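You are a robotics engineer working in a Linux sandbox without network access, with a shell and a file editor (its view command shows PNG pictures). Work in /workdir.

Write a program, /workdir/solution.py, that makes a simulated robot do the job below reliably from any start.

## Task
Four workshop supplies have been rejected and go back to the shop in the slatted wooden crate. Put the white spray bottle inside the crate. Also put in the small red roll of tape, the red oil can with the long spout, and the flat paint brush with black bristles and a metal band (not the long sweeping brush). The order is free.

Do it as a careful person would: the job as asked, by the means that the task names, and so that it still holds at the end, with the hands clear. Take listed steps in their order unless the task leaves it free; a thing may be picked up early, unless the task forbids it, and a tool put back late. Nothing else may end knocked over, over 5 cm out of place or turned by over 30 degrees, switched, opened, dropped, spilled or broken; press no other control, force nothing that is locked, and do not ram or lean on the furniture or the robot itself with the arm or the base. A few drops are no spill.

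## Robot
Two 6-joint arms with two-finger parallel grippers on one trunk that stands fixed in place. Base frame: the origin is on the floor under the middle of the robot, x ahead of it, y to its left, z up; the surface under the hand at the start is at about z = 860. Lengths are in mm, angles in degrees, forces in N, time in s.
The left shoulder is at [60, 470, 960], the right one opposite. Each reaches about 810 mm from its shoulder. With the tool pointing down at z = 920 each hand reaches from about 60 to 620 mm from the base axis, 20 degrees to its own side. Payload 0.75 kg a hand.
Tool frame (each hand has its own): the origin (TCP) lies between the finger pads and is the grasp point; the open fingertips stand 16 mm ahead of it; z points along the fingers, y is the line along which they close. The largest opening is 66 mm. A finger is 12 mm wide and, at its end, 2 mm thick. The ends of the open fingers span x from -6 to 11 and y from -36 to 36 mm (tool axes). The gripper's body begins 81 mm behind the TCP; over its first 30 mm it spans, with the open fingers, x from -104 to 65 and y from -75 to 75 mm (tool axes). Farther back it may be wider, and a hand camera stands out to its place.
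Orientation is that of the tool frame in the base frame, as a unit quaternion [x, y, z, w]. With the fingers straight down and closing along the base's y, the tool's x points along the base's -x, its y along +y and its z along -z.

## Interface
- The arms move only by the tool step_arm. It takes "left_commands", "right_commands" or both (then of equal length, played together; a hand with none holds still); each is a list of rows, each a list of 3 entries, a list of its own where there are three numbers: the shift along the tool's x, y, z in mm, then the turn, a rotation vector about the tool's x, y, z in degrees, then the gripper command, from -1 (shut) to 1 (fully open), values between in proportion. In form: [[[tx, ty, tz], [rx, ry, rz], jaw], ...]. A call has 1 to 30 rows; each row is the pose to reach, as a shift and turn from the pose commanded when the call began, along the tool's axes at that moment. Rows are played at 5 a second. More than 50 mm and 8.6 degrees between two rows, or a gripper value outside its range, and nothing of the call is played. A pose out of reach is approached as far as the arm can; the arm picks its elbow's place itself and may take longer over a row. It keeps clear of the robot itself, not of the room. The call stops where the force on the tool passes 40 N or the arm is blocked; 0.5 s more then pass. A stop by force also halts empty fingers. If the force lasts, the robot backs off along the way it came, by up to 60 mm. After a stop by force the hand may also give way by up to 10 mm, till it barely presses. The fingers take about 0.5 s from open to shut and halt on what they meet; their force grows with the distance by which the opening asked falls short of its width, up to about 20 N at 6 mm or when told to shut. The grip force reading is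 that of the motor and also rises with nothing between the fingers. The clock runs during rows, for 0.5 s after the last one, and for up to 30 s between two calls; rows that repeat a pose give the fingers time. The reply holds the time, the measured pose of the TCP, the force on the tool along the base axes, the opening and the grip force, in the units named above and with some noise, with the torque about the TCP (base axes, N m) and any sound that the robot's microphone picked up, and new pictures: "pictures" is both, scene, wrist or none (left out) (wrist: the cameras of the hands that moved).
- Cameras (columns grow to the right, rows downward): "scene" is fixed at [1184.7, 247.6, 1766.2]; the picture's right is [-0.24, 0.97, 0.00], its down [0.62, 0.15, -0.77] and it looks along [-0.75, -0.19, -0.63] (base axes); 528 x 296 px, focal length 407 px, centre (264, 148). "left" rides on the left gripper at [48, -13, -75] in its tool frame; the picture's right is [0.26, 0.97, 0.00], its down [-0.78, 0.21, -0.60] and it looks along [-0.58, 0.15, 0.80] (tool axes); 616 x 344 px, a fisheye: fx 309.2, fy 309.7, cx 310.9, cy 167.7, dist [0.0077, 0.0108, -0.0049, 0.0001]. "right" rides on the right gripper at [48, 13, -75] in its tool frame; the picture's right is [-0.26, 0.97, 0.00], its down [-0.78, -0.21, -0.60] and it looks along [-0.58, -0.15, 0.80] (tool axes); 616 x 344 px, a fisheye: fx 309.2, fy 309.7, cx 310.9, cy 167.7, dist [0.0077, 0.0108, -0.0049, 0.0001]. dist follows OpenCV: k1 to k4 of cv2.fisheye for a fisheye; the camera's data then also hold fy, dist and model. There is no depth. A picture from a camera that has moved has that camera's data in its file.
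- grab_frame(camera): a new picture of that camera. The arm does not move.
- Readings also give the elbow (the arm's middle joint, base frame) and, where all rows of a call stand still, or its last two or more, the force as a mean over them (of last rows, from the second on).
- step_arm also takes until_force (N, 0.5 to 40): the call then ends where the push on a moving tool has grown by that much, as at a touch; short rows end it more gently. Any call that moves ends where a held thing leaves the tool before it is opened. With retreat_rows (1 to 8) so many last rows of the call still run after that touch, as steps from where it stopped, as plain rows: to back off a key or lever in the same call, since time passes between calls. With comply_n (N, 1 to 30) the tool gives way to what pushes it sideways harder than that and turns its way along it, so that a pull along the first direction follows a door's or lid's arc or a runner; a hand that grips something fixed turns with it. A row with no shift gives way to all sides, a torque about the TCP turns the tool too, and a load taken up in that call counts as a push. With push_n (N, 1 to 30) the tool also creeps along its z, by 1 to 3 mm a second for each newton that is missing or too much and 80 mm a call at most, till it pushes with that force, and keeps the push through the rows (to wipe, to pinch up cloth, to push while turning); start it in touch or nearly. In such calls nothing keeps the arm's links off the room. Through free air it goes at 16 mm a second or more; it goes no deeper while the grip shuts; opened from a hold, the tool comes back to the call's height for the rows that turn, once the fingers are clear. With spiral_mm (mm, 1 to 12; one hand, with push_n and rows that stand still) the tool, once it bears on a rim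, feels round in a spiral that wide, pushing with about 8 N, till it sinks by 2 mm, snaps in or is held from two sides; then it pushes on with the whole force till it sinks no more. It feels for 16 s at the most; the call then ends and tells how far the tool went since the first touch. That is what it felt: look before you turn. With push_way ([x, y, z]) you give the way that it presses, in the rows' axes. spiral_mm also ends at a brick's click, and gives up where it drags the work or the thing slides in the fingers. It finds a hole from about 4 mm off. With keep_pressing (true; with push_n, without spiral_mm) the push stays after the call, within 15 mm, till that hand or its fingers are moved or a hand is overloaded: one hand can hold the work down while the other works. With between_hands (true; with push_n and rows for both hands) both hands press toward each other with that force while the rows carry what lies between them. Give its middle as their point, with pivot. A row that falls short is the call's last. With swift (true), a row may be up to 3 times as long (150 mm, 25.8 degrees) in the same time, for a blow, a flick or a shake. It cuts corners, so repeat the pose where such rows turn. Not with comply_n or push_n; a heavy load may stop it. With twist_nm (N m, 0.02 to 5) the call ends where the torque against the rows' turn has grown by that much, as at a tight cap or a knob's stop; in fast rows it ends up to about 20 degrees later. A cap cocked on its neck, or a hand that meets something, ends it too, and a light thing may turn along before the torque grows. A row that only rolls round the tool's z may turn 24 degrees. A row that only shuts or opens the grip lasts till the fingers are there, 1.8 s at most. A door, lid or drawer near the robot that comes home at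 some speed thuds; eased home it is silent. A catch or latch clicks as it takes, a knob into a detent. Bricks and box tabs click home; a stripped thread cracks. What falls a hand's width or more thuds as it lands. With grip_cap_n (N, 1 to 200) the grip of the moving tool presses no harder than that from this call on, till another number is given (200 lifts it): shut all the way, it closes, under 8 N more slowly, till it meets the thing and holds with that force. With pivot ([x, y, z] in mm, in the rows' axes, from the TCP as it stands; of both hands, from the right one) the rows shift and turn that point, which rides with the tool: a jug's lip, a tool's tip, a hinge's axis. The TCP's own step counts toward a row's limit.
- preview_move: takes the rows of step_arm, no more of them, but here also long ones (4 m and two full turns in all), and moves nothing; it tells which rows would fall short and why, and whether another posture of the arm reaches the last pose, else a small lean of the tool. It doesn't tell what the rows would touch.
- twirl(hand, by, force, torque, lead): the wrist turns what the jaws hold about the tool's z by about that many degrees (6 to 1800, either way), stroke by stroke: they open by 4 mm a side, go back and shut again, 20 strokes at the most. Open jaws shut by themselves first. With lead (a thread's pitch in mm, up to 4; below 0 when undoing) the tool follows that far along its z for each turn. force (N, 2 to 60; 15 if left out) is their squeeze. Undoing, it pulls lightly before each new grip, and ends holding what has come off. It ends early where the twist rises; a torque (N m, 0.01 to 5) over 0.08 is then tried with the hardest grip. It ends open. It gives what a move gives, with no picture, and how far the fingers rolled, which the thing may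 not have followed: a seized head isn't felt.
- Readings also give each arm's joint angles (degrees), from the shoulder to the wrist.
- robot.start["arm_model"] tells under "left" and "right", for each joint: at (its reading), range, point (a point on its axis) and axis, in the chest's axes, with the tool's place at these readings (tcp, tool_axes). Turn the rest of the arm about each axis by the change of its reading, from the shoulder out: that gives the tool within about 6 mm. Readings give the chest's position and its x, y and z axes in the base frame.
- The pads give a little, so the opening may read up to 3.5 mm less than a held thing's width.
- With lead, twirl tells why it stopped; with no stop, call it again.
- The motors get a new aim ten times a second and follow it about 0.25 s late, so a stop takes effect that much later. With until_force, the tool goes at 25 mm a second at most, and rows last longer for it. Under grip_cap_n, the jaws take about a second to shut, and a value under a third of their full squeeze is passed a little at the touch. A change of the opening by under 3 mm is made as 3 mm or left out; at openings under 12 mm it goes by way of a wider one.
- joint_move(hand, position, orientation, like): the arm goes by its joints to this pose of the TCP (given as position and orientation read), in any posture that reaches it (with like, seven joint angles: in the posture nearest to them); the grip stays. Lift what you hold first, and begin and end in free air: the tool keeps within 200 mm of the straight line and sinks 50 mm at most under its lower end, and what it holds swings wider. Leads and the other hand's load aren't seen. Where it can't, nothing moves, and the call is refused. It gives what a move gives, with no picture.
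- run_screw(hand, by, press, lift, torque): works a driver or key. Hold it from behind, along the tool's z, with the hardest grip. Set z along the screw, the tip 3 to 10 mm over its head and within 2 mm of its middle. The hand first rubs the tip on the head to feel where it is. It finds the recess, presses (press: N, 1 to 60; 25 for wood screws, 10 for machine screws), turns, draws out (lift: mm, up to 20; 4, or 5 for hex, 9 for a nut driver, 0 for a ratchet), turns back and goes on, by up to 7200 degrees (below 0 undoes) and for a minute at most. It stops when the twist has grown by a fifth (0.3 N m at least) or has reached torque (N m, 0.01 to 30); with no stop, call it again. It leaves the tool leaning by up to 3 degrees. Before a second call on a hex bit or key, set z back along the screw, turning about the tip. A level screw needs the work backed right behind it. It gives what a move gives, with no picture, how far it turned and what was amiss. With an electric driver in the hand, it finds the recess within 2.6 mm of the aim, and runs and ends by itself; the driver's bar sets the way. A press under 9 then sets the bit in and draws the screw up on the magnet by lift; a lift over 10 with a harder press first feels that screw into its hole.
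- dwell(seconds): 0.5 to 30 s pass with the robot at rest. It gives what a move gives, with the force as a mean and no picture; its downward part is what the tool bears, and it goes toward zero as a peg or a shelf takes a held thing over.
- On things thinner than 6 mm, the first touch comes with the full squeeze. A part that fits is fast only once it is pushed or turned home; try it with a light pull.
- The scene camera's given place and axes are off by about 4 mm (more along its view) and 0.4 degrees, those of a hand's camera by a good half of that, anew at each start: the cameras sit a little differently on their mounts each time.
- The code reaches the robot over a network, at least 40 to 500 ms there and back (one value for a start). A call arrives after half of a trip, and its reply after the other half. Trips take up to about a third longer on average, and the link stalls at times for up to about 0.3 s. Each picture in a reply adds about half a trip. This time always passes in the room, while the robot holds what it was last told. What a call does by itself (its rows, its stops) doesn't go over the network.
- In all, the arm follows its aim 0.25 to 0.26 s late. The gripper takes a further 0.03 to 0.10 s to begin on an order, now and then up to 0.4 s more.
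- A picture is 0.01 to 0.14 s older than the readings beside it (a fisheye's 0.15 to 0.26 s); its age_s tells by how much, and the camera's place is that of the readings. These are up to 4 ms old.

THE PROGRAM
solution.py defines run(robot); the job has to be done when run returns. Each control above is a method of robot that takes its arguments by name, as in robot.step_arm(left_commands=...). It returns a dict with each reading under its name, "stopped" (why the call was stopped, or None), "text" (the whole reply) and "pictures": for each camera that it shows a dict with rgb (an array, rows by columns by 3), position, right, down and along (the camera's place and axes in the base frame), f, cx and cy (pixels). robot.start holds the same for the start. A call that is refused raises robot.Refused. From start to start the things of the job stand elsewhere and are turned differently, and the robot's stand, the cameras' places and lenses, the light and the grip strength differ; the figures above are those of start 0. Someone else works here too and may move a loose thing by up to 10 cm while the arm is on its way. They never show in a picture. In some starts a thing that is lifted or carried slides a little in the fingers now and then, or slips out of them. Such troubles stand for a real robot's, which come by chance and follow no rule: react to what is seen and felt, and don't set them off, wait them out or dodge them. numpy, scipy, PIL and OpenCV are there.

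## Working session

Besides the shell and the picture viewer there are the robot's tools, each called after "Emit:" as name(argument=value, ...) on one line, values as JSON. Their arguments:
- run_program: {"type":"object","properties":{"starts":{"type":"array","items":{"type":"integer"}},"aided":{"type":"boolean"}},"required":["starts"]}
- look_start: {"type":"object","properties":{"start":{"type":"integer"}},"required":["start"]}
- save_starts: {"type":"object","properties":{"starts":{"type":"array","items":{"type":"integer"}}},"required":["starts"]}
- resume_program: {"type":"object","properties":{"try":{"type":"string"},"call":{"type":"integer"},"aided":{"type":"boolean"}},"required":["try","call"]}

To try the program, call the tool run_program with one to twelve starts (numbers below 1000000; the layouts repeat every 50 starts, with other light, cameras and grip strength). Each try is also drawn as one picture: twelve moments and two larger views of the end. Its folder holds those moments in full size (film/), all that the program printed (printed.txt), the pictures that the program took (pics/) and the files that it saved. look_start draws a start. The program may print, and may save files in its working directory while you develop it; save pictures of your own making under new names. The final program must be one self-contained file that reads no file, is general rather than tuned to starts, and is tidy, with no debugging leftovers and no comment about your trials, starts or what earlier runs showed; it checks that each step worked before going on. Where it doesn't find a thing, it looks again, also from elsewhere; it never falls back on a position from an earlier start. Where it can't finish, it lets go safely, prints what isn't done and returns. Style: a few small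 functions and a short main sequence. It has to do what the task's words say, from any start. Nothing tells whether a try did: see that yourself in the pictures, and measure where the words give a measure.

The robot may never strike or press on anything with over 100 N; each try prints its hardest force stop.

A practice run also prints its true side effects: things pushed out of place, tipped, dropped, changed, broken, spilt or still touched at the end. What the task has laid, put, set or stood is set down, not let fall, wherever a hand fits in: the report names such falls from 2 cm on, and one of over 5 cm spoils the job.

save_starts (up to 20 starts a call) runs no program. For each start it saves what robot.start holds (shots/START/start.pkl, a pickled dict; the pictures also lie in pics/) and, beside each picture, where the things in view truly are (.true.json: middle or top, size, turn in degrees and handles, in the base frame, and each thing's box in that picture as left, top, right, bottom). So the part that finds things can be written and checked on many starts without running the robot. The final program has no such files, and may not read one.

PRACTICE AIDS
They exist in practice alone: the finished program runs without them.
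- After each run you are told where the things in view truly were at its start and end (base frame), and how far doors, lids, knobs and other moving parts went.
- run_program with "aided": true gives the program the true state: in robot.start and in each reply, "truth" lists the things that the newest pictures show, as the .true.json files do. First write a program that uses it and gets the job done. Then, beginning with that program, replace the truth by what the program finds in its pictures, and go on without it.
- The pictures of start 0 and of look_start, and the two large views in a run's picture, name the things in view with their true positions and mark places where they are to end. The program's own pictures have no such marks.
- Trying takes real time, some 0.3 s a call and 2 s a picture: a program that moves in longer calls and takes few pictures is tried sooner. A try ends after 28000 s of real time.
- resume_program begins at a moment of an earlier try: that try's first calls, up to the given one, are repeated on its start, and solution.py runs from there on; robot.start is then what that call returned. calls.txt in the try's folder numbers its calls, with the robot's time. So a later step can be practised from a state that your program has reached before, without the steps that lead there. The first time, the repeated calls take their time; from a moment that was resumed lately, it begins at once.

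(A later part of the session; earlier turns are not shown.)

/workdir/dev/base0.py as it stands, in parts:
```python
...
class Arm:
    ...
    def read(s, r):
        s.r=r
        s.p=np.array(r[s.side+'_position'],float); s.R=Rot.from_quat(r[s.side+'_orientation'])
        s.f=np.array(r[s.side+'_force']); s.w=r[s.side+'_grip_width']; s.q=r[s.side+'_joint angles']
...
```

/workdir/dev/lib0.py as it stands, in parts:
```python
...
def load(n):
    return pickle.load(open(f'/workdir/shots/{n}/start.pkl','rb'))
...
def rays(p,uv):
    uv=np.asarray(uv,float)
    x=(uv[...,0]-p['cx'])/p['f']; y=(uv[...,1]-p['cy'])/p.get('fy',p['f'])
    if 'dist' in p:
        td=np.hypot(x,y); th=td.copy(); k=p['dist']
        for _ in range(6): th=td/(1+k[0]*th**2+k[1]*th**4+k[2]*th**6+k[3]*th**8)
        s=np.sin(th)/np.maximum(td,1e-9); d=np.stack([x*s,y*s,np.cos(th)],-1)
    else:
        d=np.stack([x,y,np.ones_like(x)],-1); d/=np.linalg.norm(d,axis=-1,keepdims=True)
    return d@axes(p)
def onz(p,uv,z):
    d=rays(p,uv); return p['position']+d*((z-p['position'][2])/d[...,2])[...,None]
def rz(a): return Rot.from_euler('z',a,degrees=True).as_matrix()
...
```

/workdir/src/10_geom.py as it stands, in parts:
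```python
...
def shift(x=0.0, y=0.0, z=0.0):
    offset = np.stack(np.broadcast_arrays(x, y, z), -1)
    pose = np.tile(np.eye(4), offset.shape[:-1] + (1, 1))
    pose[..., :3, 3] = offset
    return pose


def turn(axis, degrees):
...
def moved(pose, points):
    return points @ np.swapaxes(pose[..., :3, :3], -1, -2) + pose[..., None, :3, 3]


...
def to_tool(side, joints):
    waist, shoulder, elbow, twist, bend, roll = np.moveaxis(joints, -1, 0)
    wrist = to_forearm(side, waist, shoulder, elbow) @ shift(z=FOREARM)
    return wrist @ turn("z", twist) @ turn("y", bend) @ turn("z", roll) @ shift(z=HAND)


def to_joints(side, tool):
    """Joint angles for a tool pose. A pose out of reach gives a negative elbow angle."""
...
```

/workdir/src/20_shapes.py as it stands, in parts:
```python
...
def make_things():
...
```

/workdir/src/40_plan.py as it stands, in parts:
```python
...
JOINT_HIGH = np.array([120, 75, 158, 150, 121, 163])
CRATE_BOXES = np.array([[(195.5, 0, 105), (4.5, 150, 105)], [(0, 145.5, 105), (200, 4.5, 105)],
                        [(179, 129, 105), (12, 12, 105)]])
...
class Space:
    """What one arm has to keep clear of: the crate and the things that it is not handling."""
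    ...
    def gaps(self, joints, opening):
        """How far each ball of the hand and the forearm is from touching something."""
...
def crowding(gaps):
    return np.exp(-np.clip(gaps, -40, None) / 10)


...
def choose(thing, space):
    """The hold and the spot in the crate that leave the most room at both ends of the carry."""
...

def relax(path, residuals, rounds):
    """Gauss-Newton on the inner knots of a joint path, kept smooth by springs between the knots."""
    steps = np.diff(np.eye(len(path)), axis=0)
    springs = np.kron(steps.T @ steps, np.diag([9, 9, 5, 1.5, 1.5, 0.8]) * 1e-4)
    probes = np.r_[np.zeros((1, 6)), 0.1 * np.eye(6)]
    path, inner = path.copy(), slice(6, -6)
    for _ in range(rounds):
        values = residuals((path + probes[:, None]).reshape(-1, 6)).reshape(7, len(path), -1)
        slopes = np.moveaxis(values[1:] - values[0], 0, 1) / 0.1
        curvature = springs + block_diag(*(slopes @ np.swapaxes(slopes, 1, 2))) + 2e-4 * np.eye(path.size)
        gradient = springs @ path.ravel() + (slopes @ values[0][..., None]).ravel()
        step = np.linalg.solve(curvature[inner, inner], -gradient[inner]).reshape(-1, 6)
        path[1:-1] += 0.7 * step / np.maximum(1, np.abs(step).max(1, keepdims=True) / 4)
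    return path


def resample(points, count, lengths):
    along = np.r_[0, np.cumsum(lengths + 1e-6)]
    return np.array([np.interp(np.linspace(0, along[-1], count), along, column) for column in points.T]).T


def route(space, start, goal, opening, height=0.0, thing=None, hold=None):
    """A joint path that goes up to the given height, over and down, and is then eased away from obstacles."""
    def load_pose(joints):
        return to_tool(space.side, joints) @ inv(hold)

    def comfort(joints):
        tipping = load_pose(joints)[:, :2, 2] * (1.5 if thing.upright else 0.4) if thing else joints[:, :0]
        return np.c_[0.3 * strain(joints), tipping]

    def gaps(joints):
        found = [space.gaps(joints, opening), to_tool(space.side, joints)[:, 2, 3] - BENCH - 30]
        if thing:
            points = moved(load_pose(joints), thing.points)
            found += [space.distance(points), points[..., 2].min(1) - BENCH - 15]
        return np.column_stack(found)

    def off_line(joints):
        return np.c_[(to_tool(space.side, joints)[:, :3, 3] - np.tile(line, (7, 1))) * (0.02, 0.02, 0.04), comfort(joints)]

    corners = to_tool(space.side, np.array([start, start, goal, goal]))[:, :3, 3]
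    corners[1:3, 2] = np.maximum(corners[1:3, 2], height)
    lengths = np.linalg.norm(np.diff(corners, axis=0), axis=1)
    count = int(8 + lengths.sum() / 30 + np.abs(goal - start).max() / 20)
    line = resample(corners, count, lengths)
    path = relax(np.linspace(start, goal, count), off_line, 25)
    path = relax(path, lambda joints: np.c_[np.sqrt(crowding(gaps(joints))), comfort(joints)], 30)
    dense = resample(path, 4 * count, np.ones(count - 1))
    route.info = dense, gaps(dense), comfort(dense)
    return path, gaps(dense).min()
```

```bash
cd /workdir; cat dev/ba.py dev/an2.py dev/e2.py dev/plan1.py dev/plan2.py; ls runs/004_start0 runs/004_start0/pics | head -80
```

```text
import sys; sys.path.insert(0,'/workdir/dev')
from lib0 import *
from scipy.optimize import least_squares
from scipy.sparse import lil_matrix
def finger_mask(side):
    m=np.full((344,616),255,np.uint8)
    P=np.array([[105,344],[130,230],[160,150],[205,145],[325,98],[425,195],[520,205],[545,260],[520,344]])
    if side=='right': P=np.c_[621-P[:,0],P[:,1]]
    cv2.fillPoly(m,[P.astype(np.int32)],0); return m
def feats(p,side):
    g=cv2.cvtColor(p['rgb'],cv2.COLOR_RGB2GRAY); g=cv2.resize(g,None,fx=2,fy=2,interpolation=cv2.INTER_CUBIC)
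    m=cv2.resize(finger_mask(side),None,fx=2,fy=2) if side!='scene' else None
    k,d=cv2.SIFT_create(1500,contrastThreshold=.015).detectAndCompute(g,m)
    d=np.sqrt(d/d.sum(1,keepdims=True))
    return (np.array([x.pt for x in k])-.5)/2,d
def ba(pics,tcps,sides,verbose=0):
    F=[feats(p,s) for p,s in zip(pics,sides)]; D=[rays(p,f[0]) for p,f in zip(pics,F)]; C=np.array([p['position'] for p in pics])
    par={}
    def find(a):
        while par.setdefault(a,a)!=a: a=par[a]
        return a
    for i in range(len(pics)):
        for j in range(i):
            S=F[i][1]@F[j][1].T; dist=np.sqrt(np.maximum(2-2*S,0)); o=np.argsort(dist,1)[:,:2]; k=np.arange(len(o))
            ok=(dist[k,o[:,0]]<.75*dist[k,o[:,1]])&(dist.argmin(0)[o[:,0]]==k)
            a,b=k[ok],o[ok,0]
            if len(a)<15: continue
            ca,cb=D[i][a]@axes(pics[i]).T,D[j][b]@axes(pics[j]).T
            E,m=cv2.findEssentialMat(ca[:,:2]/ca[:,2:],cb[:,:2]/cb[:,2:],np.eye(3),cv2.RANSAC,.999,.004)
            if m is None or m.sum()<15: continue
            for x,y in zip(a[m[:,0]>0],b[m[:,0]>0]): par[find((i,x))]=find((j,y))
    G={}
    for a in list(par): G.setdefault(find(a),[]).append(a)
    ci,pi,dd,X=[],[],[],[]
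    for g in G.values():
        if len(g)<3 or len({a for a,_ in g})<len(g): continue
        A=np.array([np.eye(3)-np.outer(D[a][b],D[a][b]) for a,b in g]); c=C[[a for a,_ in g]]
        if np.linalg.eigvalsh(A.mean(0))[0]<.008: continue
        x=np.linalg.solve(A.sum(0),np.einsum('nij,nj->i',A,c))
        v=x-c; v/=np.linalg.norm(v,axis=1,keepdims=True)
        if (v*np.array([D[a][b] for a,b in g])).sum(1).min()<.99 or np.linalg.norm(x-c,axis=1).min()<120: continue
        for a,b in g: ci.append(a); pi.append(len(X)); dd.append(D[a][b])
        X.append(x)
    ci,pi,dd,X=map(np.array,(ci,pi,dd,X)); n=len(pics); tc=np.array(tcps)
    x=np.zeros((n,6))
    for it in range(60):
        R=Rot.from_rotvec(x[:,:3],degrees=True); c=tc+R.apply(C-tc)+x[:,3:]
        d=R[ci].apply(dd); v=X[pi]-c[ci]; L=np.linalg.norm(v,axis=1,keepdims=True); u=v/L
        r=(u-d)*310; e=np.linalg.norm(r,axis=1); sg=max(.6,20*.8**it); w=1/(1+(e/sg)**2)/.25
        Jx=(np.eye(3)-u[:,:,None]*u[:,None])/L[:,:,None]*310
        sk=lambda a: np.cross(np.eye(3)[None],a[:,None])
        Jr=(np.einsum('nij,njk->nik',Jx,sk((c-tc-x[:,3:])[ci]))+sk(d)*310)*np.pi/180
        Jc=np.concatenate([Jr,-Jx],2)
        U=np.zeros((n,6,6)); np.add.at(U,ci,np.einsum('n,nij,nik->njk',w,Jc,Jc))
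        V=np.zeros((len(X),3,3)); np.add.at(V,pi,np.einsum('n,nij,nik->njk',w,Jx,Jx)); V+=np.eye(3)*1e-5
        W=np.zeros((n,len(X),6,3)); W[ci,pi]=np.einsum('n,nij,nik->njk',w,Jc,Jx)
        gc=np.zeros((n,6)); np.add.at(gc,ci,np.einsum('n,nij,ni->nj',w,Jc,r)); gx=np.zeros((len(X),3)); np.add.at(gx,pi,np.einsum('n,nij,ni->nj',w,Jx,r))
        pr=np.array([1/25]*3+[1/25]*3); U+=np.diag(pr); gc+=pr*x
        Vi=np.linalg.inv(V); WV=np.einsum('cpij,pjk->cpik',W,Vi)
        S=-(WV.transpose(0,2,1,3).reshape(n*6,-1)@W.transpose(0,2,1,3).reshape(n*6,-1).T)
        for k in range(n): S[6*k:6*k+6,6*k:6*k+6]+=U[k]
        dc=-np.linalg.solve(S,(gc-np.einsum('cpik,pk->ci',WV,gx)).ravel()).reshape(n,6)
        X=X-np.einsum('pjk,pk->pj',Vi,gx+np.einsum('cpij,ci->pj',W,dc)); x=x+dc
    good=e<1.5
    return x,X,np.bincount(ci[good],minlength=n),np.median(e),np.bincount(pi[good],minlength=len(X))
if __name__=='__main__':
    L=[e for e in pickle.load(open(sys.argv[1]+'/log.pkl','rb')) if e['tag']=='cal' and 'state' in e]
    pics=[e['r']['pictures'][e['side']] for e in L]; tc=[e['state'][e['side']+'_position'] for e in L]
    x,X,cnt,med,pc=ba(pics,tc,[e['side'] for e in L])
    print(len(X),med)
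    h=np.histogram(X[pc>=3,2],np.arange(836,890,3)); print(h)
    for e,a,c in zip(L,x,cnt):
        R=Rot.from_quat(e['state'][e['side']+'_orientation'])
        print(e['side'][0],c,'q',np.array(e['state'][e['side']+'_joint angles']).round()[[0,1,3,4,5,6]],'rot world',a[:3],'tool',R.inv().apply(a[:3]),'shift',a[3:])
    pickle.dump((x,X,pc),open(sys.argv[1]+'/ba.pkl','wb'))
import sys; sys.path.insert(0,'/workdir/dev')
from lib0 import *
from scipy.optimize import least_squares
def fk(M,q):
    R=Rot.identity(); t=np.zeros(3); ax=[]; pt=[]
    for k in (0,1,3,4,5,6):
        a=R.apply(M['axis'][k]); p=R.apply(np.array(M['point'][k])+[0,0,960])+t
        ax.append(a); pt.append(p)
        r=Rot.from_rotvec(a/np.linalg.norm(a)*(q[k]-M['at'][k]),degrees=True); R=r*R; t=r.apply(t-p)+p
    return np.array(ax),np.array(pt),R.apply(np.array(M['tcp'])+[0,0,960])+t
for n in (0,1,12):
    d=f'runs/004_start{n}'; M=load(n)['arm_model']
    L=[e for e in pickle.load(open(d+'/log.pkl','rb')) if e['tag']=='cal' and 'state' in e]
    x,X,pc=pickle.load(open(d+'/ba.pkl','rb'))
    cnt=[int(l.split()[1]) for l in open({0:'/dev/null',1:'/tmp/b1',12:'/tmp/b2'}[n]) if l[:2] in('l ','r ')] or [99 if abs(a).sum()>0 and i not in(13,16,23,24,33) else 0 for i,a in enumerate(x)]
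    for side in ('left','right'):
        A=[];b=[];K=[]
        for e,a,c in zip(L,x,cnt):
            if e['side']!=side or c<25: continue
            st=e['state']; ax,pt,tcp=fk(M[side],st[side+'_joint angles']); R=Rot.from_quat(st[side+'_orientation']).as_matrix()
            J=np.r_[ax.T,np.cross(ax,tcp-pt).T*np.pi/180]
            mount=np.block([[R,np.zeros((3,3))],[np.zeros((3,3)),R]])
            g=np.r_[np.zeros((3,3)),np.eye(3)]
            A.append(np.c_[J,mount,g]); b.append(a); K.append(e)
        A=np.array(A); b=np.array(b); w=np.array([5,5,5,1,1,1.])
        pr=np.diag([1/3]*6+[1/.3]*3+[1/2]*3+[1/5]*3)
        s=np.linalg.lstsq(np.r_[(A*w[:,None]).reshape(-1,15),pr],np.r_[(b*w).ravel(),np.zeros(15)],rcond=None)[0]
        print(n,side,len(b),'joint',s[:6],'mount',s[6:12],'gauge',s[12:],'res',np.round((A@s-b).std(0),2).tolist(),'raw shift sd',b[:,3:].std(0),b[:,3:].mean(0))
def run(robot):
    T={t['name']:t for t in robot.start['truth']}
    cx,cy=T['wooden crate']['centre'][:2]
    for side,sg in (('left',1),('right',-1)):
        A=Arm(robot,side)
        A.go(jaw=-1,hold=1)
        def at(p,az,tilt,roll=0):
            A.go([p[0],sg*p[1],p[2]],tool(sg*az,tilt,sg*roll),hold=2,tag='cal'); A.shot('cal')
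        at([300,470,1158],0,0)
        at([300,470,1200],-30,0)
        at([400,470,1200],-60,0)
        at([450,520,1170],-90,0)
        at([450,560,1100],-90,20)
        at([400,560,1050],-45,0)
        at([400,560,1050],0,0)
        at([400,560,980],0,0)
        at([330,520,1180],0,0)
        at([300,400,1220],-20,10)
        at([300,300,1220],-30,10)
        at([300,150,1210],-30,20)
        at([350,100,1180],-45,20)
        at([400,70,1130],-45,20)
        at([400,70,1130],-45,20,-45)
        at([400,70,1130],-45,20,45)
        at([400,70,1130],-45,20,0)
        at([330,130,1220],-45,25)
        at([300,300,1220],-30,10)
        at([300,470,1200],0,0)
    A.shot('scene','scene')
    save()
import sys,time; sys.path.insert(0,'/workdir/dev')
from lib0 import *
for f in ('10_geom','20_shapes','40_plan'): exec(open(f'/workdir/src/{f}.py').read())
NAMES={'roll of tape':('insulating tape',0),'paint brush':('paint brush',0),'oil can':('oil can',28),'spray bottle':('spray bottle',3.5)}
def true_pose(T,name):
    k,dx=NAMES[name]; t=T[k]; return shift(*t['centre'][:2],t['foot_top_z'][0])@turn('z',t['yaw'])@shift(dx)
def true_crate(T):
    t=T['wooden crate']; return shift(*t['centre'][:2],860)@turn('z',(t['yaw']+90)%180-90)
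if __name__=='__main__':
  for n in map(int,sys.argv[1:]):
    T=truth(n); things=make_things(); crate=true_crate(T)
    for t in things: t.pose=true_pose(T,t.name)
    for t in things:
        t0=time.time()
        hold,spot,c=choose(t,Space(t.side,crate,[o for o in things if o is not t]))
        t.pose=spot
        x,f,(g,s,r)=t.info
        print(n,t.name[-5:],'%.2f'%f,x.round(),'gaps',g.round(),'strain %.0f roll %.0f  %.1fs'%(s,r,time.time()-t0))
from plan1 import *
HOME=np.array([0,-5,62,0,118,0.])
for n in map(int,sys.argv[1:]):
    T=truth(n); things=make_things(); crate=true_crate(T)
    for t in things: t.pose=true_pose(T,t.name)
    for t in things:
        sp=Space(t.side,crate,[o for o in things if o is not t])
        hold,spot,c=choose(t,sp)
        t0=time.time()
        a=to_joints(t.side,shift(z=40)@t.pose@hold); b=to_joints(t.side,shift(z=25)@spot@hold)
        path,g=route(sp,a,b,t.width,RIM+t.grip[2]+45,t,hold)
        d,G,C=route.info
        P=to_tool(t.side,path)[:,:3,3]
        print(n,t.name[-5:],'ends',t.info[2][0].round(),'gap %.0f at %.2f col %d/%d'%(g,G.min(1).argmin()/len(G),G.min(0).argmin(),G.shape[1]),'strain %.1f'%strain(d).max(),'tip %.0f'%np.degrees(np.arcsin(np.linalg.norm(C[:,6:],axis=1).max()/(1.5 if t.upright else .4))),'maxstep %.0f top %.0f n %d  %.1fs'%(np.linalg.norm(np.diff(P,axis=0),axis=1).max(),P[:,2].max(),len(P),time.time()-t0))
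        t.pose=spot
runs/004_start0:
ba.pkl
calls.txt
film
film.png
log.pkl
pics
printed.txt
solution.py

runs/004_start0/pics:
000_left.json
000_left.png
000_right.json
000_right.png
000_scene.json
000_scene.png
003_left.json
003_left.png
006_left.json
006_left.png
008_left.json
008_left.png
010_left.json
010_left.png
013_left.json
013_left.png
015_left.json
015_left.png
018_left.json
018_left.png
020_left.json
020_left.png
022_left.json
022_left.png
025_left.json
025_left.png
027_left.json
027_left.png
029_left.json
029_left.png
032_left.json
032_left.png
034_left.json
034_left.png
036_left.json
036_left.png
039_left.json
039_left.png
041_left.json
041_left.png
043_left.json
043_left.png
046_left.json
046_left.png
048_left.json
048_left.png
052_right.json
052_right.png
054_right.json
054_right.png
057_right.json
057_right.png
059_right.json
059_right.png
061_right.json
061_right.png
064_right.json
064_right.png
066_right.json
066_right.png
068_right.json
068_right.png
071_right.json
071_right.png
073_right.json
073_right.png
075_right.json
075_right.png
078_right.json
```

View /workdir/start0/pics/000_scene.png

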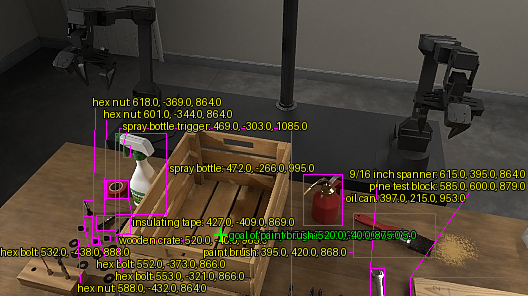

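```bash
cd /workdir; cat > dev/fr.py <<'E'
import sys; sys.path.insert(0,'/workdir/dev')
from lib0 import *
exec(open('/workdir/src/10_geom.py').read())
np.set_printoptions(precision=2)
def P(p,q):
    T=np.eye(4); T[:3,:3]=Rot.from_quat(q).as_matrix(); T[:3,3]=p; return T
for n in (0,1,12):
  L=[e for e in pickle.load(open(f'/workdir/runs/004_start{n}/log.pkl','rb')) if 'state' not in e]
  for side in ('left','right'):
    E=[];D=[];G=[];prev=None
    for e in L:
        if e['side']!=side: continue
        c=P(e['cp'],e['cR']); qc=to_joints(side,c); r=P(e['r'][side+'_position'],e['r'][side+'_orientation']); q=to_joints(side,r)
        if prev is not None:
            # direction at the end of the move
            b=c.copy(); b[:3,3]=c[:3,3]+.25*(prev[:3,3]-c[:3,3]); b[:3,:3]=c[:3,:3]@Rot.from_rotvec(.25*Rot.from_matrix(c[:3,:3].T@prev[:3,:3]).as_rotvec()).as_matrix()
            d=qc-to_joints(side,b)
            E.append(q-qc); D.append(d); G.append(qc)
        prev=c
    E,D,G=map(np.array,(E,D,G))
    out=[]
    for j in range(6):
        ok=np.abs(D[:,j])>.4
        A=np.c_[np.ones(ok.sum()),np.sign(D[ok,j])]
        s=np.linalg.lstsq(A,E[ok,j],rcond=None)[0]
        out.append('%5.2f %5.2f (%.2f)'%(*s,(A@s-E[ok,j]).std()))
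    print(n,side[0],' | '.join(out))
    if n==0 and side=='left':
        for e,d,g in zip(E,D,G): print('   ',g.round(),np.sign(d)*(abs(d)>.4),e)
E
python3 dev/fr.py
```

```text
0 l -0.16 -0.14 (0.22) |  0.52 -0.60 (0.45) |  0.02 -0.39 (0.33) |  0.25 -0.15 (0.28) |  0.09 -0.28 (0.23) | -0.05 -0.18 (0.17)
    [  0.  -8.  80.   0. 109.   0.] [-0. -0.  0. -0. -0. -0.] [ 0.09  0.38 -0.32 -0.12  0.29  0.17]
    [  0.  -5.  68.  -0. 117.  30.] [ 0.  1. -1. -0.  1.  1.] [-0.02 -0.44  0.35  0.06 -0.16 -0.2 ]
    [  0.  15.  47.  -0. 119.  60.] [ 0.  1. -1. -0.  1.  1.] [ 0.11 -0.66  1.02 -0.02 -0.62 -0.15]
    [  7.  24.  41.  -0. 116.  97.] [ 1.  1. -1.  0. -1.  1.] [-0.22  0.13 -0.18 -0.01  0.63 -0.38]
    [ 22.  24.  57. -19. 106. 108.] [ 1.  1.  1. -1. -1.  1.] [-0.23 -0.05 -0.52  0.12  0.32 -0.35]
    [15. 10. 82. -0. 88. 60.] [-1. -1.  1.  1. -1. -1.] [ 0.16  1.31 -0.28 -0.24  0.17  0.35]
    [15. 10. 82. -0. 88. 15.] [ 0.  0.  0.  0.  0. -1.] [ 0.13  1.25 -0.19 -0.14  0.17  0.36]
    [15. 12. 94. -0. 75. 15.] [ 0.  1.  1. -0. -1. -0.] [ 0.2  -0.55 -0.22 -0.15  0.22  0.35]
    [ 10.  -1.  68.  -0. 112.  10.] [-1. -1. -1.  0.  1. -1.] [ 0.46  0.82  0.88 -0.2  -0.26  0.5 ]
    [-16.  -8.  67.  -1. 111.   4.] [-1. -1. -1.  1. -1. -1.] [-0.07  0.35  0.73  0.16  0.07 -0.13]
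    [-36.   0.  60.   1. 110.  -6.] [-1.  1. -1.  0. -0. -1.] [-0.14 -0.23  0.46  0.19  0.22 -0.17]
    [-58.  14.  48.   9. 100. -25.] [-1.  1. -1.  1. -1. -1.] [-0.29 -0.13  0.49  0.48  0.59 -0.01]
    [-53.  26.  38.   3.  96.  -7.] [ 1.  1. -1. -1. -0.  1.] [-0.43  0.15  0.11  0.68  0.27 -0.12]
    [-50.  35.  33.   2.  91.  -5.] [ 1.  1. -1. -0. -1.  1.] [-0.49  0.39 -0.2   0.71  0.58 -0.27]
    [-50.  35.  33.   2.  91. -50.] [ 0.  0.  0.  0.  0. -1.] [-0.34  0.66 -0.59  0.5   0.61 -0.  ]
    [-50.  35.  33.   2.  91.  40.] [0. 0. 0. 0. 0. 1.] [-0.26  0.72 -0.7   0.37  0.67 -0.18]
    [-50.  35.  33.   2.  91.  -5.] [ 0.  0.  0.  0.  0. -1.] [-0.26  0.81 -0.36  0.44  0.61  0.16]
    [-53.  17.  43.   3.  95.  -7.] [-1. -1.  1.  1.  1. -1.] [-0.27  2.03 -0.63  0.34  0.15  0.07]
    [-36.   0.  60.   1. 110.  -6.] [ 1. -1.  1. -1.  1.  1.] [-0.4   1.08 -0.18  0.4  -0.25 -0.25]
    [  0.  -5.  68.   0. 117.   0.] [1. 1. 1. 1. 1. 1.] [-0.02  0.61 -0.42 -0.26  0.04 -0.14]
0 r  0.21 -0.13 (0.24) |  0.60 -0.62 (0.34) | -0.07 -0.32 (0.30) | -0.23 -0.19 (0.28) |  0.23 -0.25 (0.23) |  0.09 -0.15 (0.13)
1 l -0.31 -0.15 (0.33) |  0.57 -0.74 (0.36) | -0.00 -0.58 (0.33) |  0.36 -0.18 (0.35) |  0.22 -0.26 (0.17) | -0.15 -0.20 (0.25)
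1 r  0.27 -0.05 (0.32) |  0.51 -0.64 (0.41) |  0.04 -0.27 (0.38) | -0.38 -0.09 (0.38) |  0.03 -0.18 (0.27) |  0.02 -0.19 (0.21)
12 l -0.18 -0.16 (0.30) |  0.70 -0.68 (0.30) | -0.15 -0.31 (0.34) |  0.25 -0.25 (0.35) |  0.17 -0.23 (0.28) | -0.12 -0.25 (0.12)
12 r  0.13 -0.12 (0.32) |  0.71 -0.87 (0.34) | -0.05 -0.31 (0.36) | -0.21 -0.03 (0.45) |  0.12 -0.15 (0.19) |  0.05 -0.18 (0.27)
```

```bash
cd /workdir; python3 - <<'E'
s=open('src/40_plan.py').read()
old=s[s.index("    path = relax(path, lambda joints: np.c_[np.sqrt"):]
new='''    for _ in range(6):
        path = resample(path, count, travel(space.side, path))
        path = relax(path, lambda joints: np.c_[np.sqrt(crowding(gaps(joints))), comfort(joints)], 5)
    dense = resample(path, 4 * count, np.ones(count - 1))
    route.info = dense, gaps(dense), comfort(dense)
    return path, gaps(dense).min()
'''
s=s.replace(old,new)
s=s.replace('''def route(space''','''def travel(side, path):
    """Length of each leg of a joint path in mm, with a degree of the tool's turn counted as 4 mm."""
    poses = to_tool(side, path)
    legs = inv(poses[:-1]) @ poses[1:]
    return np.hypot(np.linalg.norm(legs[:, :3, 3], axis=1), 4 * np.degrees(Rotation.from_matrix(legs[:, :3, :3]).magnitude()))


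def route(space''')
open('src/40_plan.py','w').write(s)
E
cd dev; OMP_NUM_THREADS=1 python3 plan2.py 0 3 17 22
```

```text
0  tape ends [74. 84. 20. 30. 58.] gap 25 at 0.00 col 82/83 strain 0.0 tip 18 maxstep 80 top 1194 n 38  0.5s
0 brush ends [42. 45. 11. 15. 24.] gap 15 at 0.99 col 27/111 strain 0.0 tip 27 maxstep 113 top 1185 n 37  0.6s
0 l can ends [86. 95. 32. 41. 11.] gap 9 at 0.99 col 196/245 strain 0.0 tip 4 maxstep 83 top 1280 n 36  1.1s
0 ottle ends [70. 86. 55. 93. 29.] gap 2 at 0.66 col 135/277 strain 0.3 tip 14 maxstep 135 top 1388 n 33  1.0s
3  tape ends [95. 96. 13. 18. 59.] gap 14 at 0.99 col 42/83 strain 0.0 tip 21 maxstep 142 top 1233 n 42  0.5s
3 brush ends [74. 89. 21. 40. 41.] gap 25 at 0.00 col 110/111 strain 0.0 tip 15 maxstep 78 top 1188 n 39  0.6s
3 l can ends [71. 65. 30. 43. 28.] gap 25 at 0.99 col 244/245 strain 0.0 tip 1 maxstep 85 top 1279 n 37  1.1s
3 ottle ends [55. 83. 56. 90. 32.] gap 22 at 0.98 col 132/277 strain 0.0 tip 10 maxstep 120 top 1382 n 30  1.0s
17  tape ends [96. 95. 26. 48. 71.] gap 25 at 0.00 col 82/83 strain 0.0 tip 11 maxstep 57 top 1238 n 41  0.5s
17 brush ends [82. 78.  4. 13.  7.] gap 13 at 0.99 col 22/111 strain 0.2 tip 30 maxstep 96 top 1187 n 42  0.6s
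17 l can ends [37. 58. 32. 39.  7.] gap 6 at 0.99 col 196/245 strain 0.1 tip 5 maxstep 85 top 1277 n 33  1.1s
17 ottle ends [40. 72. 59. 95. 34.] gap 15 at 0.81 col 210/277 strain 0.1 tip 23 maxstep 71 top 1401 n 34  1.0s
22  tape ends [64. 83. 20. 31. 61.] gap 24 at 0.99 col 44/83 strain 0.0 tip 19 maxstep 111 top 1200 n 38  0.4s
22 brush ends [85. 83. 10. 17. 21.] gap 17 at 0.99 col 27/111 strain 0.0 tip 23 maxstep 83 top 1187 n 40  0.6s
22 l can ends [18.  7. 18. 29.  8.] gap 6 at 0.99 col 78/245 strain 0.1 tip 15 maxstep 97 top 1260 n 34  1.0s
22 ottle ends [82. 79. 44. 93. 34.] gap 25 at 0.00 col 276/277 strain 0.3 tip 11 maxstep 71 top 1403 n 37  1.1s
```

```bash
cd /workdir; python3 - <<'E'
s=open('src/40_plan.py').read()
old=s[s.index("def relax("):s.index("def resample(")]
new='''def relax(path, residuals, rounds, sliding=True):
    """Gauss-Newton on the inner knots of a joint path, kept smooth by springs between the knots."""
    steps = np.diff(np.eye(len(path)), axis=0)
    springs = np.kron(steps.T @ steps, np.diag(STIFFNESS))
    probes = np.r_[np.zeros((1, 6)), 0.1 * np.eye(6)]
    path, inner = path.copy(), slice(6, -6)
    for _ in range(rounds):
        values = residuals((path + probes[:, None]).reshape(-1, 6)).reshape(7, len(path), -1)
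        slopes = np.moveaxis(values[1:] - values[0], 0, 1) / 0.1
        ahead = np.gradient(path, axis=0) * STIFFNESS
        ahead *= (not sliding) / np.linalg.norm(ahead + 1e-12, axis=1, keepdims=True)
        blocks = slopes @ np.swapaxes(slopes, 1, 2) + ahead[:, :, None] * ahead[:, None] + 2e-4 * np.eye(6)
        gradient = springs @ path.ravel() + (slopes @ values[0][..., None]).ravel()
        step = np.linalg.solve((springs + block_diag(*blocks))[inner, inner], -gradient[inner]).reshape(-1, 6)
        path[1:-1] += 0.7 * step / np.maximum(1, np.abs(step).max(1, keepdims=True) / 4)
    return path


'''
s=s.replace(old,new).replace("comfort(joints)], 5)","comfort(joints)], 8, False)").replace("for _ in range(6):","for _ in range(4):")
s=s.replace("CRATE_BOXES = ","STIFFNESS = np.array([9, 9, 5, 1.5, 1.5, 0.8]) * 1e-4\nCRATE_BOXES = ")
open('src/40_plan.py','w').write(s)
E
cd dev; OMP_NUM_THREADS=1 python3 plan2.py 0 3 17 22
```

```text
0  tape ends [74. 84. 20. 30. 58.] gap 25 at 0.00 col 82/83 strain 0.0 tip 20 maxstep 53 top 1194 n 38  0.5s
0 brush ends [42. 45. 11. 15. 24.] gap 15 at 0.99 col 27/111 strain 0.0 tip 29 maxstep 62 top 1184 n 37  0.7s
0 l can ends [86. 95. 32. 41. 11.] gap 9 at 0.99 col 196/245 strain 0.3 tip 7 maxstep 67 top 1275 n 36  1.2s
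0 ottle ends [70. 86. 55. 93. 29.] gap 6 at 0.55 col 132/277 strain 0.3 tip 20 maxstep 103 top 1388 n 33  1.1s
3  tape ends [95. 96. 13. 18. 59.] gap 14 at 0.99 col 42/83 strain 0.0 tip 22 maxstep 75 top 1232 n 42  0.5s
3 brush ends [74. 89. 21. 40. 41.] gap 25 at 0.00 col 110/111 strain 0.0 tip 14 maxstep 50 top 1188 n 39  0.6s
3 l can ends [71. 65. 30. 43. 28.] gap 25 at 0.99 col 244/245 strain 0.0 tip 4 maxstep 65 top 1274 n 37  1.2s
3 ottle ends [55. 83. 56. 90. 32.] gap 23 at 0.98 col 99/277 strain 0.1 tip 13 maxstep 61 top 1380 n 30  1.1s
17  tape ends [96. 95. 26. 48. 71.] gap 25 at 0.00 col 82/83 strain 0.0 tip 19 maxstep 28 top 1235 n 41  0.4s
17 brush ends [82. 78.  4. 13.  7.] gap 13 at 0.99 col 22/111 strain 0.2 tip 31 maxstep 74 top 1186 n 42  0.6s
17 l can ends [37. 58. 32. 39.  7.] gap 6 at 0.99 col 196/245 strain 0.1 tip 7 maxstep 71 top 1272 n 33  0.9s
17 ottle ends [40. 72. 59. 95. 34.] gap 14 at 0.86 col 210/277 strain 0.4 tip 23 maxstep 67 top 1397 n 34  0.9s
22  tape ends [64. 83. 20. 31. 61.] gap 24 at 0.99 col 44/83 strain 0.0 tip 20 maxstep 53 top 1221 n 38  0.3s
22 brush ends [85. 83. 10. 17. 21.] gap 17 at 0.99 col 27/111 strain 0.0 tip 23 maxstep 60 top 1187 n 40  0.5s
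22 l can ends [18.  7. 18. 29.  8.] gap 6 at 0.99 col 78/245 strain 0.2 tip 16 maxstep 72 top 1255 n 34  0.8s
22 ottle ends [82. 79. 44. 93. 34.] gap 25 at 0.00 col 276/277 strain 0.1 tip 11 maxstep 54 top 1396 n 37  0.9s
```

```bash
cd /workdir; cat > src/50_arm.py <<'E'


FRICTION = np.array([0.15, 0.65, 0.35, 0.18, 0.25, 0.2])
SAG = np.array([0, 0.55, 0, 0, 0.15, 0])
WIDEST = 66.0


class Mishap(Exception):
    """A step did not work out."""


class Arm:
    """One arm, moved along joint paths. Its joints are the read ones plus the offsets found by calibration."""

    def __init__(self, robot, side):
        self.robot, self.side = robot, side
        self.offsets, self.trim, self.opening = np.zeros(6), np.zeros(6), WIDEST
        self.read(robot.start)
        self.anchor()

    def read(self, reply):
        self.reading = shift(*reply[self.side + "_position"])
        self.reading[:3, :3] = Rotation.from_quat(reply[self.side + "_orientation"]).as_matrix()
        self.width = reply[self.side + "_grip_width"]
        return reply

    @property
    def joints(self):
        return to_joints(self.side, self.reading) + self.offsets

    @property
    def pose(self):
        return to_tool(self.side, self.joints)

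    def anchor(self):
        """Makes the present pose the commanded one, which the rows of later calls count from."""
        self.aim, self.trim = self.reading, np.zeros(6)
        self.read(self.robot.joint_move(hand=self.side, position=self.aim[:3, 3].tolist(),
                                        orientation=Rotation.from_matrix(self.aim[:3, :3]).as_quat().tolist()))

    def play(self, aims):
        for first in range(0, len(aims), 20):
            steps = inv(self.aim) @ aims[first:first + 20]
            turns = Rotation.from_matrix(steps[:, :3, :3]).as_rotvec(degrees=True)
            rows = [[step[:3, 3].tolist(), rotation.tolist(), 2 * self.opening / WIDEST - 1]
                    for step, rotation in zip(steps, turns)]
            reply = self.read(self.robot.step_arm(**{self.side + "_commands": rows}))
            self.aim = self.aim @ steps[-1]
            if reply["stopped"]:
                self.anchor()
                raise Mishap(reply["stopped"])

    def follow(self, path, pace=25):
        """Goes along a joint path, pace mm a row, leading each joint by what friction and weight hold it back."""
        path = resample(path, 8 * len(path), np.ones(len(path) - 1))
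        lengths = travel(self.side, path)
        path = resample(path, int(lengths.sum() / pace) + 3, lengths)
        lead = FRICTION * np.tanh(np.diff(path, axis=0) * 20 / pace) - SAG
        self.play(to_tool(self.side, path[1:] - self.offsets + lead + self.trim))

    def slide(self, goal, pace=12):
        """Moves the tool straight to a pose."""
        start, share = self.pose, np.linspace(0, 1, 6)[:, None]
        poses = shift(*(start[:3, 3] + share * (goal - start)[:3, 3]).T)
        turned = Rotation.from_matrix(goal[:3, :3] @ start[:3, :3].T).as_rotvec()
        poses[:, :3, :3] = Rotation.from_rotvec(share * turned).as_matrix() @ start[:3, :3]
        self.follow(to_joints(self.side, poses), pace)

    def settle(self, goal, within=1.5, tries=4):
        """Nudges the command till the tool is read at the goal."""
        for _ in range(tries):
            if np.linalg.norm((goal - self.pose)[:3, 3]) < within:
                break
            error = np.clip(to_joints(self.side, goal) - self.joints, -1.5, 1.5)
            self.play(to_tool(self.side, to_joints(self.side, self.aim) + error)[None])

    def grip(self, opening):
        self.opening = opening
        self.play(np.array([self.aim] * 3))
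E
cat > dev/aid.py <<'E'

import pickle
np.set_printoptions(precision=1, suppress=True, linewidth=200)
NAMES={'roll of tape':('insulating tape',0),'paint brush':('paint brush',0),'oil can':('oil can',28),'spray bottle':('spray bottle',3.5)}
LOGF=None
def log(*a):
    global LOGF
    LOGF=LOGF or open('log.txt','w')
    print(*a,file=LOGF,flush=True)
class Spy:
    def __init__(s,robot):
        s.r=robot; s.start=robot.start; s.Refused=robot.Refused; s.T={}; s.L=[]; s.note(robot.start)
    def note(s,r):
        for t in r.get('truth') or []: s.T[t['name']]=t
    def __getattr__(s,name):
        def call(**kw):
            r=getattr(s.r,name)(**kw); s.note(r); s.L.append((name,kw,r))
            side=kw.get('hand') or ('left' if 'left_commands' in kw else 'right')
            if side+'_position' in r:
                log('   #%d'%len(s.L),name,side,len(kw.get(side+'_commands',[])),'t',r['time'],'p',np.array(r[side+'_position']),'f',np.array(r[side+'_force']),'w',r[side+'_grip_width'],r[side+'_finger_force'],r['stopped'] or '',[l for l in r['text'].split('\n') if 'sound' in l or 'heard' in l] or '')
            else: log('   #%d'%len(s.L),name,kw)
            return r
        return call
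    def save(s): pickle.dump(s.L,open('log.pkl','wb'))
def true_pose(T,name):
    k,dx=NAMES[name]; t=T[k]; return shift(*t['centre'][:2],t['foot_top_z'][0])@turn('z',t['yaw'])@shift(dx)
def true_crate(T):
    t=T['wooden crate']; return shift(*t['centre'][:2],860)@turn('z',(t['yaw']+90)%180-90)
E
cat > dev/e3.py <<'E'
def run(robot):
    robot=Spy(robot)
    try: job(robot)
    finally: robot.save()
def job(robot):
    things=make_things(); crate=true_crate(robot.T)
    arms={s:Arm(robot,s) for s in SHOULDERS}
    HOME=np.array([0,-8,76,0,112,0.])
    def shot(t,tag):
        robot.grab_frame(camera=t.side); robot.grab_frame(camera='scene'); u=robot.T[NAMES[t.name][0]]
        log(tag,t.name,u['centre'],u['yaw'],u.get('tilt'),u['foot_top_z'])
    for t in things: t.pose=true_pose(robot.T,t.name)
    for t in things:
        arm=arms[t.side]; sp=Space(t.side,crate,[o for o in things if o is not t])
        hold,spot,c=choose(t,sp); log(t.name,t.info)
        pre=t.pose@hold@shift(z=-60)
        arm.opening=t.opening
        path,g=route(Space(t.side,crate,things),arm.joints,to_joints(t.side,pre),t.opening); log('gap',g)
        arm.follow(path); arm.settle(pre,3); shot(t,'pre')
        t.pose=true_pose(robot.T,t.name)
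        arm.slide(t.pose@hold@shift(z=-12)); arm.settle(t.pose@hold@shift(z=-12)); arm.slide(t.pose@hold); arm.settle(t.pose@hold)
        log('at',(arm.pose-t.pose@hold)[:3,3])
        arm.grip(0); shot(t,'shut')
        hold=inv(t.pose)@arm.pose
        arm.slide(shift(z=40)@arm.pose); shot(t,'lifted')
        b=shift(z=25)@spot@hold
        path,g=route(sp,arm.joints,to_joints(t.side,b),t.width,RIM+t.grip[2]+45,t,hold); log('gap',g)
        arm.follow(path[:len(path)//2+1]); shot(t,'mid'); arm.follow(path[len(path)//2:]); arm.settle(b,3); shot(t,'above'); log('want',moved(shift(z=25)@spot,np.zeros((1,3))))
        arm.slide(spot@hold); arm.settle(spot@hold,2,2); shot(t,'down')
        arm.grip(min(66,t.width+20)); shot(t,'open')
        arm.slide(shift(z=45)@arm.pose); t.pose=spot
        path,g=route(Space(t.side,crate,things),arm.joints,HOME,arm.opening,RIM+90); log('gap',g)
        arm.follow(path); shot(t,'end')
E
cat > dev/mk.sh <<'E'
#!/bin/bash
cd /workdir; cat src/[1-5]*.py dev/aid.py "$@" > solution.py
E
chmod +x dev/mk.sh; dev/mk.sh dev/e3.py
```

```text
(no output)
```

Emit:
run_program(starts=[0], aided=true)

```text
start 0: the program crashed; ended at 142 s after 115 calls; force stops 0; side effects: none; picture: runs/005_start0/film.png
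truly, at the start (base frame, mm): spray bottle middle [472.0, -266.0, 995.0], turned 86.0 degrees; wooden crate middle [520.0, -40.0, 965.0], turned -180.0 degrees; insulating tape middle [427.0, -409.0, 869.0], turned 158.0 degrees; oil can middle [397.0, 215.0, 953.0], turned 153.0 degrees; paint brush middle [395.0, 420.0, 868.0], turned 71.0 degrees; spray bottle trigger middle [469.0, -303.0, 1085.0], turned to -0.0 degrees (shut 0.0, open 20.0); hex bolt middle [532.0, -438.0, 888.0], turned -163.0 degrees; hex bolt middle [552.0, -373.0, 866.0], turned -109.0 degrees; hex bolt middle [553.0, -321.0, 866.0], turned 83.0 degrees; hex nut middle [588.0, -432.0, 864.0], turned 180.0 degrees; pine test block middle [585.0, 600.0, 879.0], turned -177.0 degrees; 9/16 inch spanner middle [615.0, 395.0, 864.0], turned -172.0 degrees; hex nut middle [601.0, -344.0, 864.0], turned -134.0 degrees; hex nut middle [618.0, -369.0, 864.0], turned -157.0 degrees
truly, at the end (base frame, mm): spray bottle middle [472.0, -266.0, 995.0], turned 86.0 degrees; wooden crate middle [520.0, -40.0, 965.0], turned -180.0 degrees; insulating tape middle [457.0, -93.0, 881.0], turned 91.0 degrees; oil can middle [560.0, -55.0, 972.0], turned 147.0 degrees; paint brush middle [456.0, -5.0, 885.0], turned -22.0 degrees; spray bottle trigger middle [469.0, -303.0, 1085.0], turned to -0.0 degrees (shut 0.0, open 20.0); barn door hanger middle [775.0, -70.0, 887.0], turned 89.0 degrees; lag screw middle [668.0, 181.0, 866.0], turned -83.0 degrees; hex bolt middle [553.0, -321.0, 866.0], turned 83.0 degrees; lag screw middle [668.0, 228.0, 866.0], turned -90.0 degrees; flat washer middle [628.0, -311.0, 861.0], turned -125.0 degrees; flat washer middle [711.0, -273.0, 861.0], turned -103.0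 degrees; flat washer middle [682.0, -302.0, 861.0], turned -114.0 degrees; track spacer middle [755.0, 208.0, 880.0], turned 180.0 degrees; hex nut middle [601.0, -344.0, 864.0], turned -134.0 degrees; flat washer middle [654.0, -339.0, 861.0], turned -136.0 degrees
truly, parts that move: spray bottle trigger turns from 0 (shut) to 20 (open) degrees: -0 at the start, -0 to -0 on the way, -0 at the end; hanger wheel turns from 0 (shut) to 360 (open) degrees: 0 at the start, 0 to 0 on the way, 0 at the end
Traceback (most recent call last):
  File "solution.py", line 361, in run
    try: job(robot)
         ~~~^^^^^^^
  File "solution.py", line 389, in job
    arm.slide(shift(z=45)@arm.pose); t.pose=spot
    ~~~~~~~~~^^^^^^^^^^^^^^^^^^^^^^
  File "solution.py", line 318, in slide
    self.follow(to_joints(self.side, poses), pace)
    ~~~~~~~~~~~^^^^^^^^^^^^^^^^^^^^^^^^^^^^^^^^^^^
  File "solution.py", line 310, in follow
    self.play(to_tool(self.side, path[1:] - self.offsets + lead + self.trim))
    ~~~~~~~~~^^^^^^^^^^^^^^^^^^^^^^^^^^^^^^^^^^^^^^^^^^^^^^^^^^^^^^^^^^^^^^^^
  File "solution.py", line 302, in play
    raise Mishap(reply["stopped"])
<run_path>.Mishap: stopped in row 3 (left hand): the held thing left the tool; the commanded pose is now the measured one
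```

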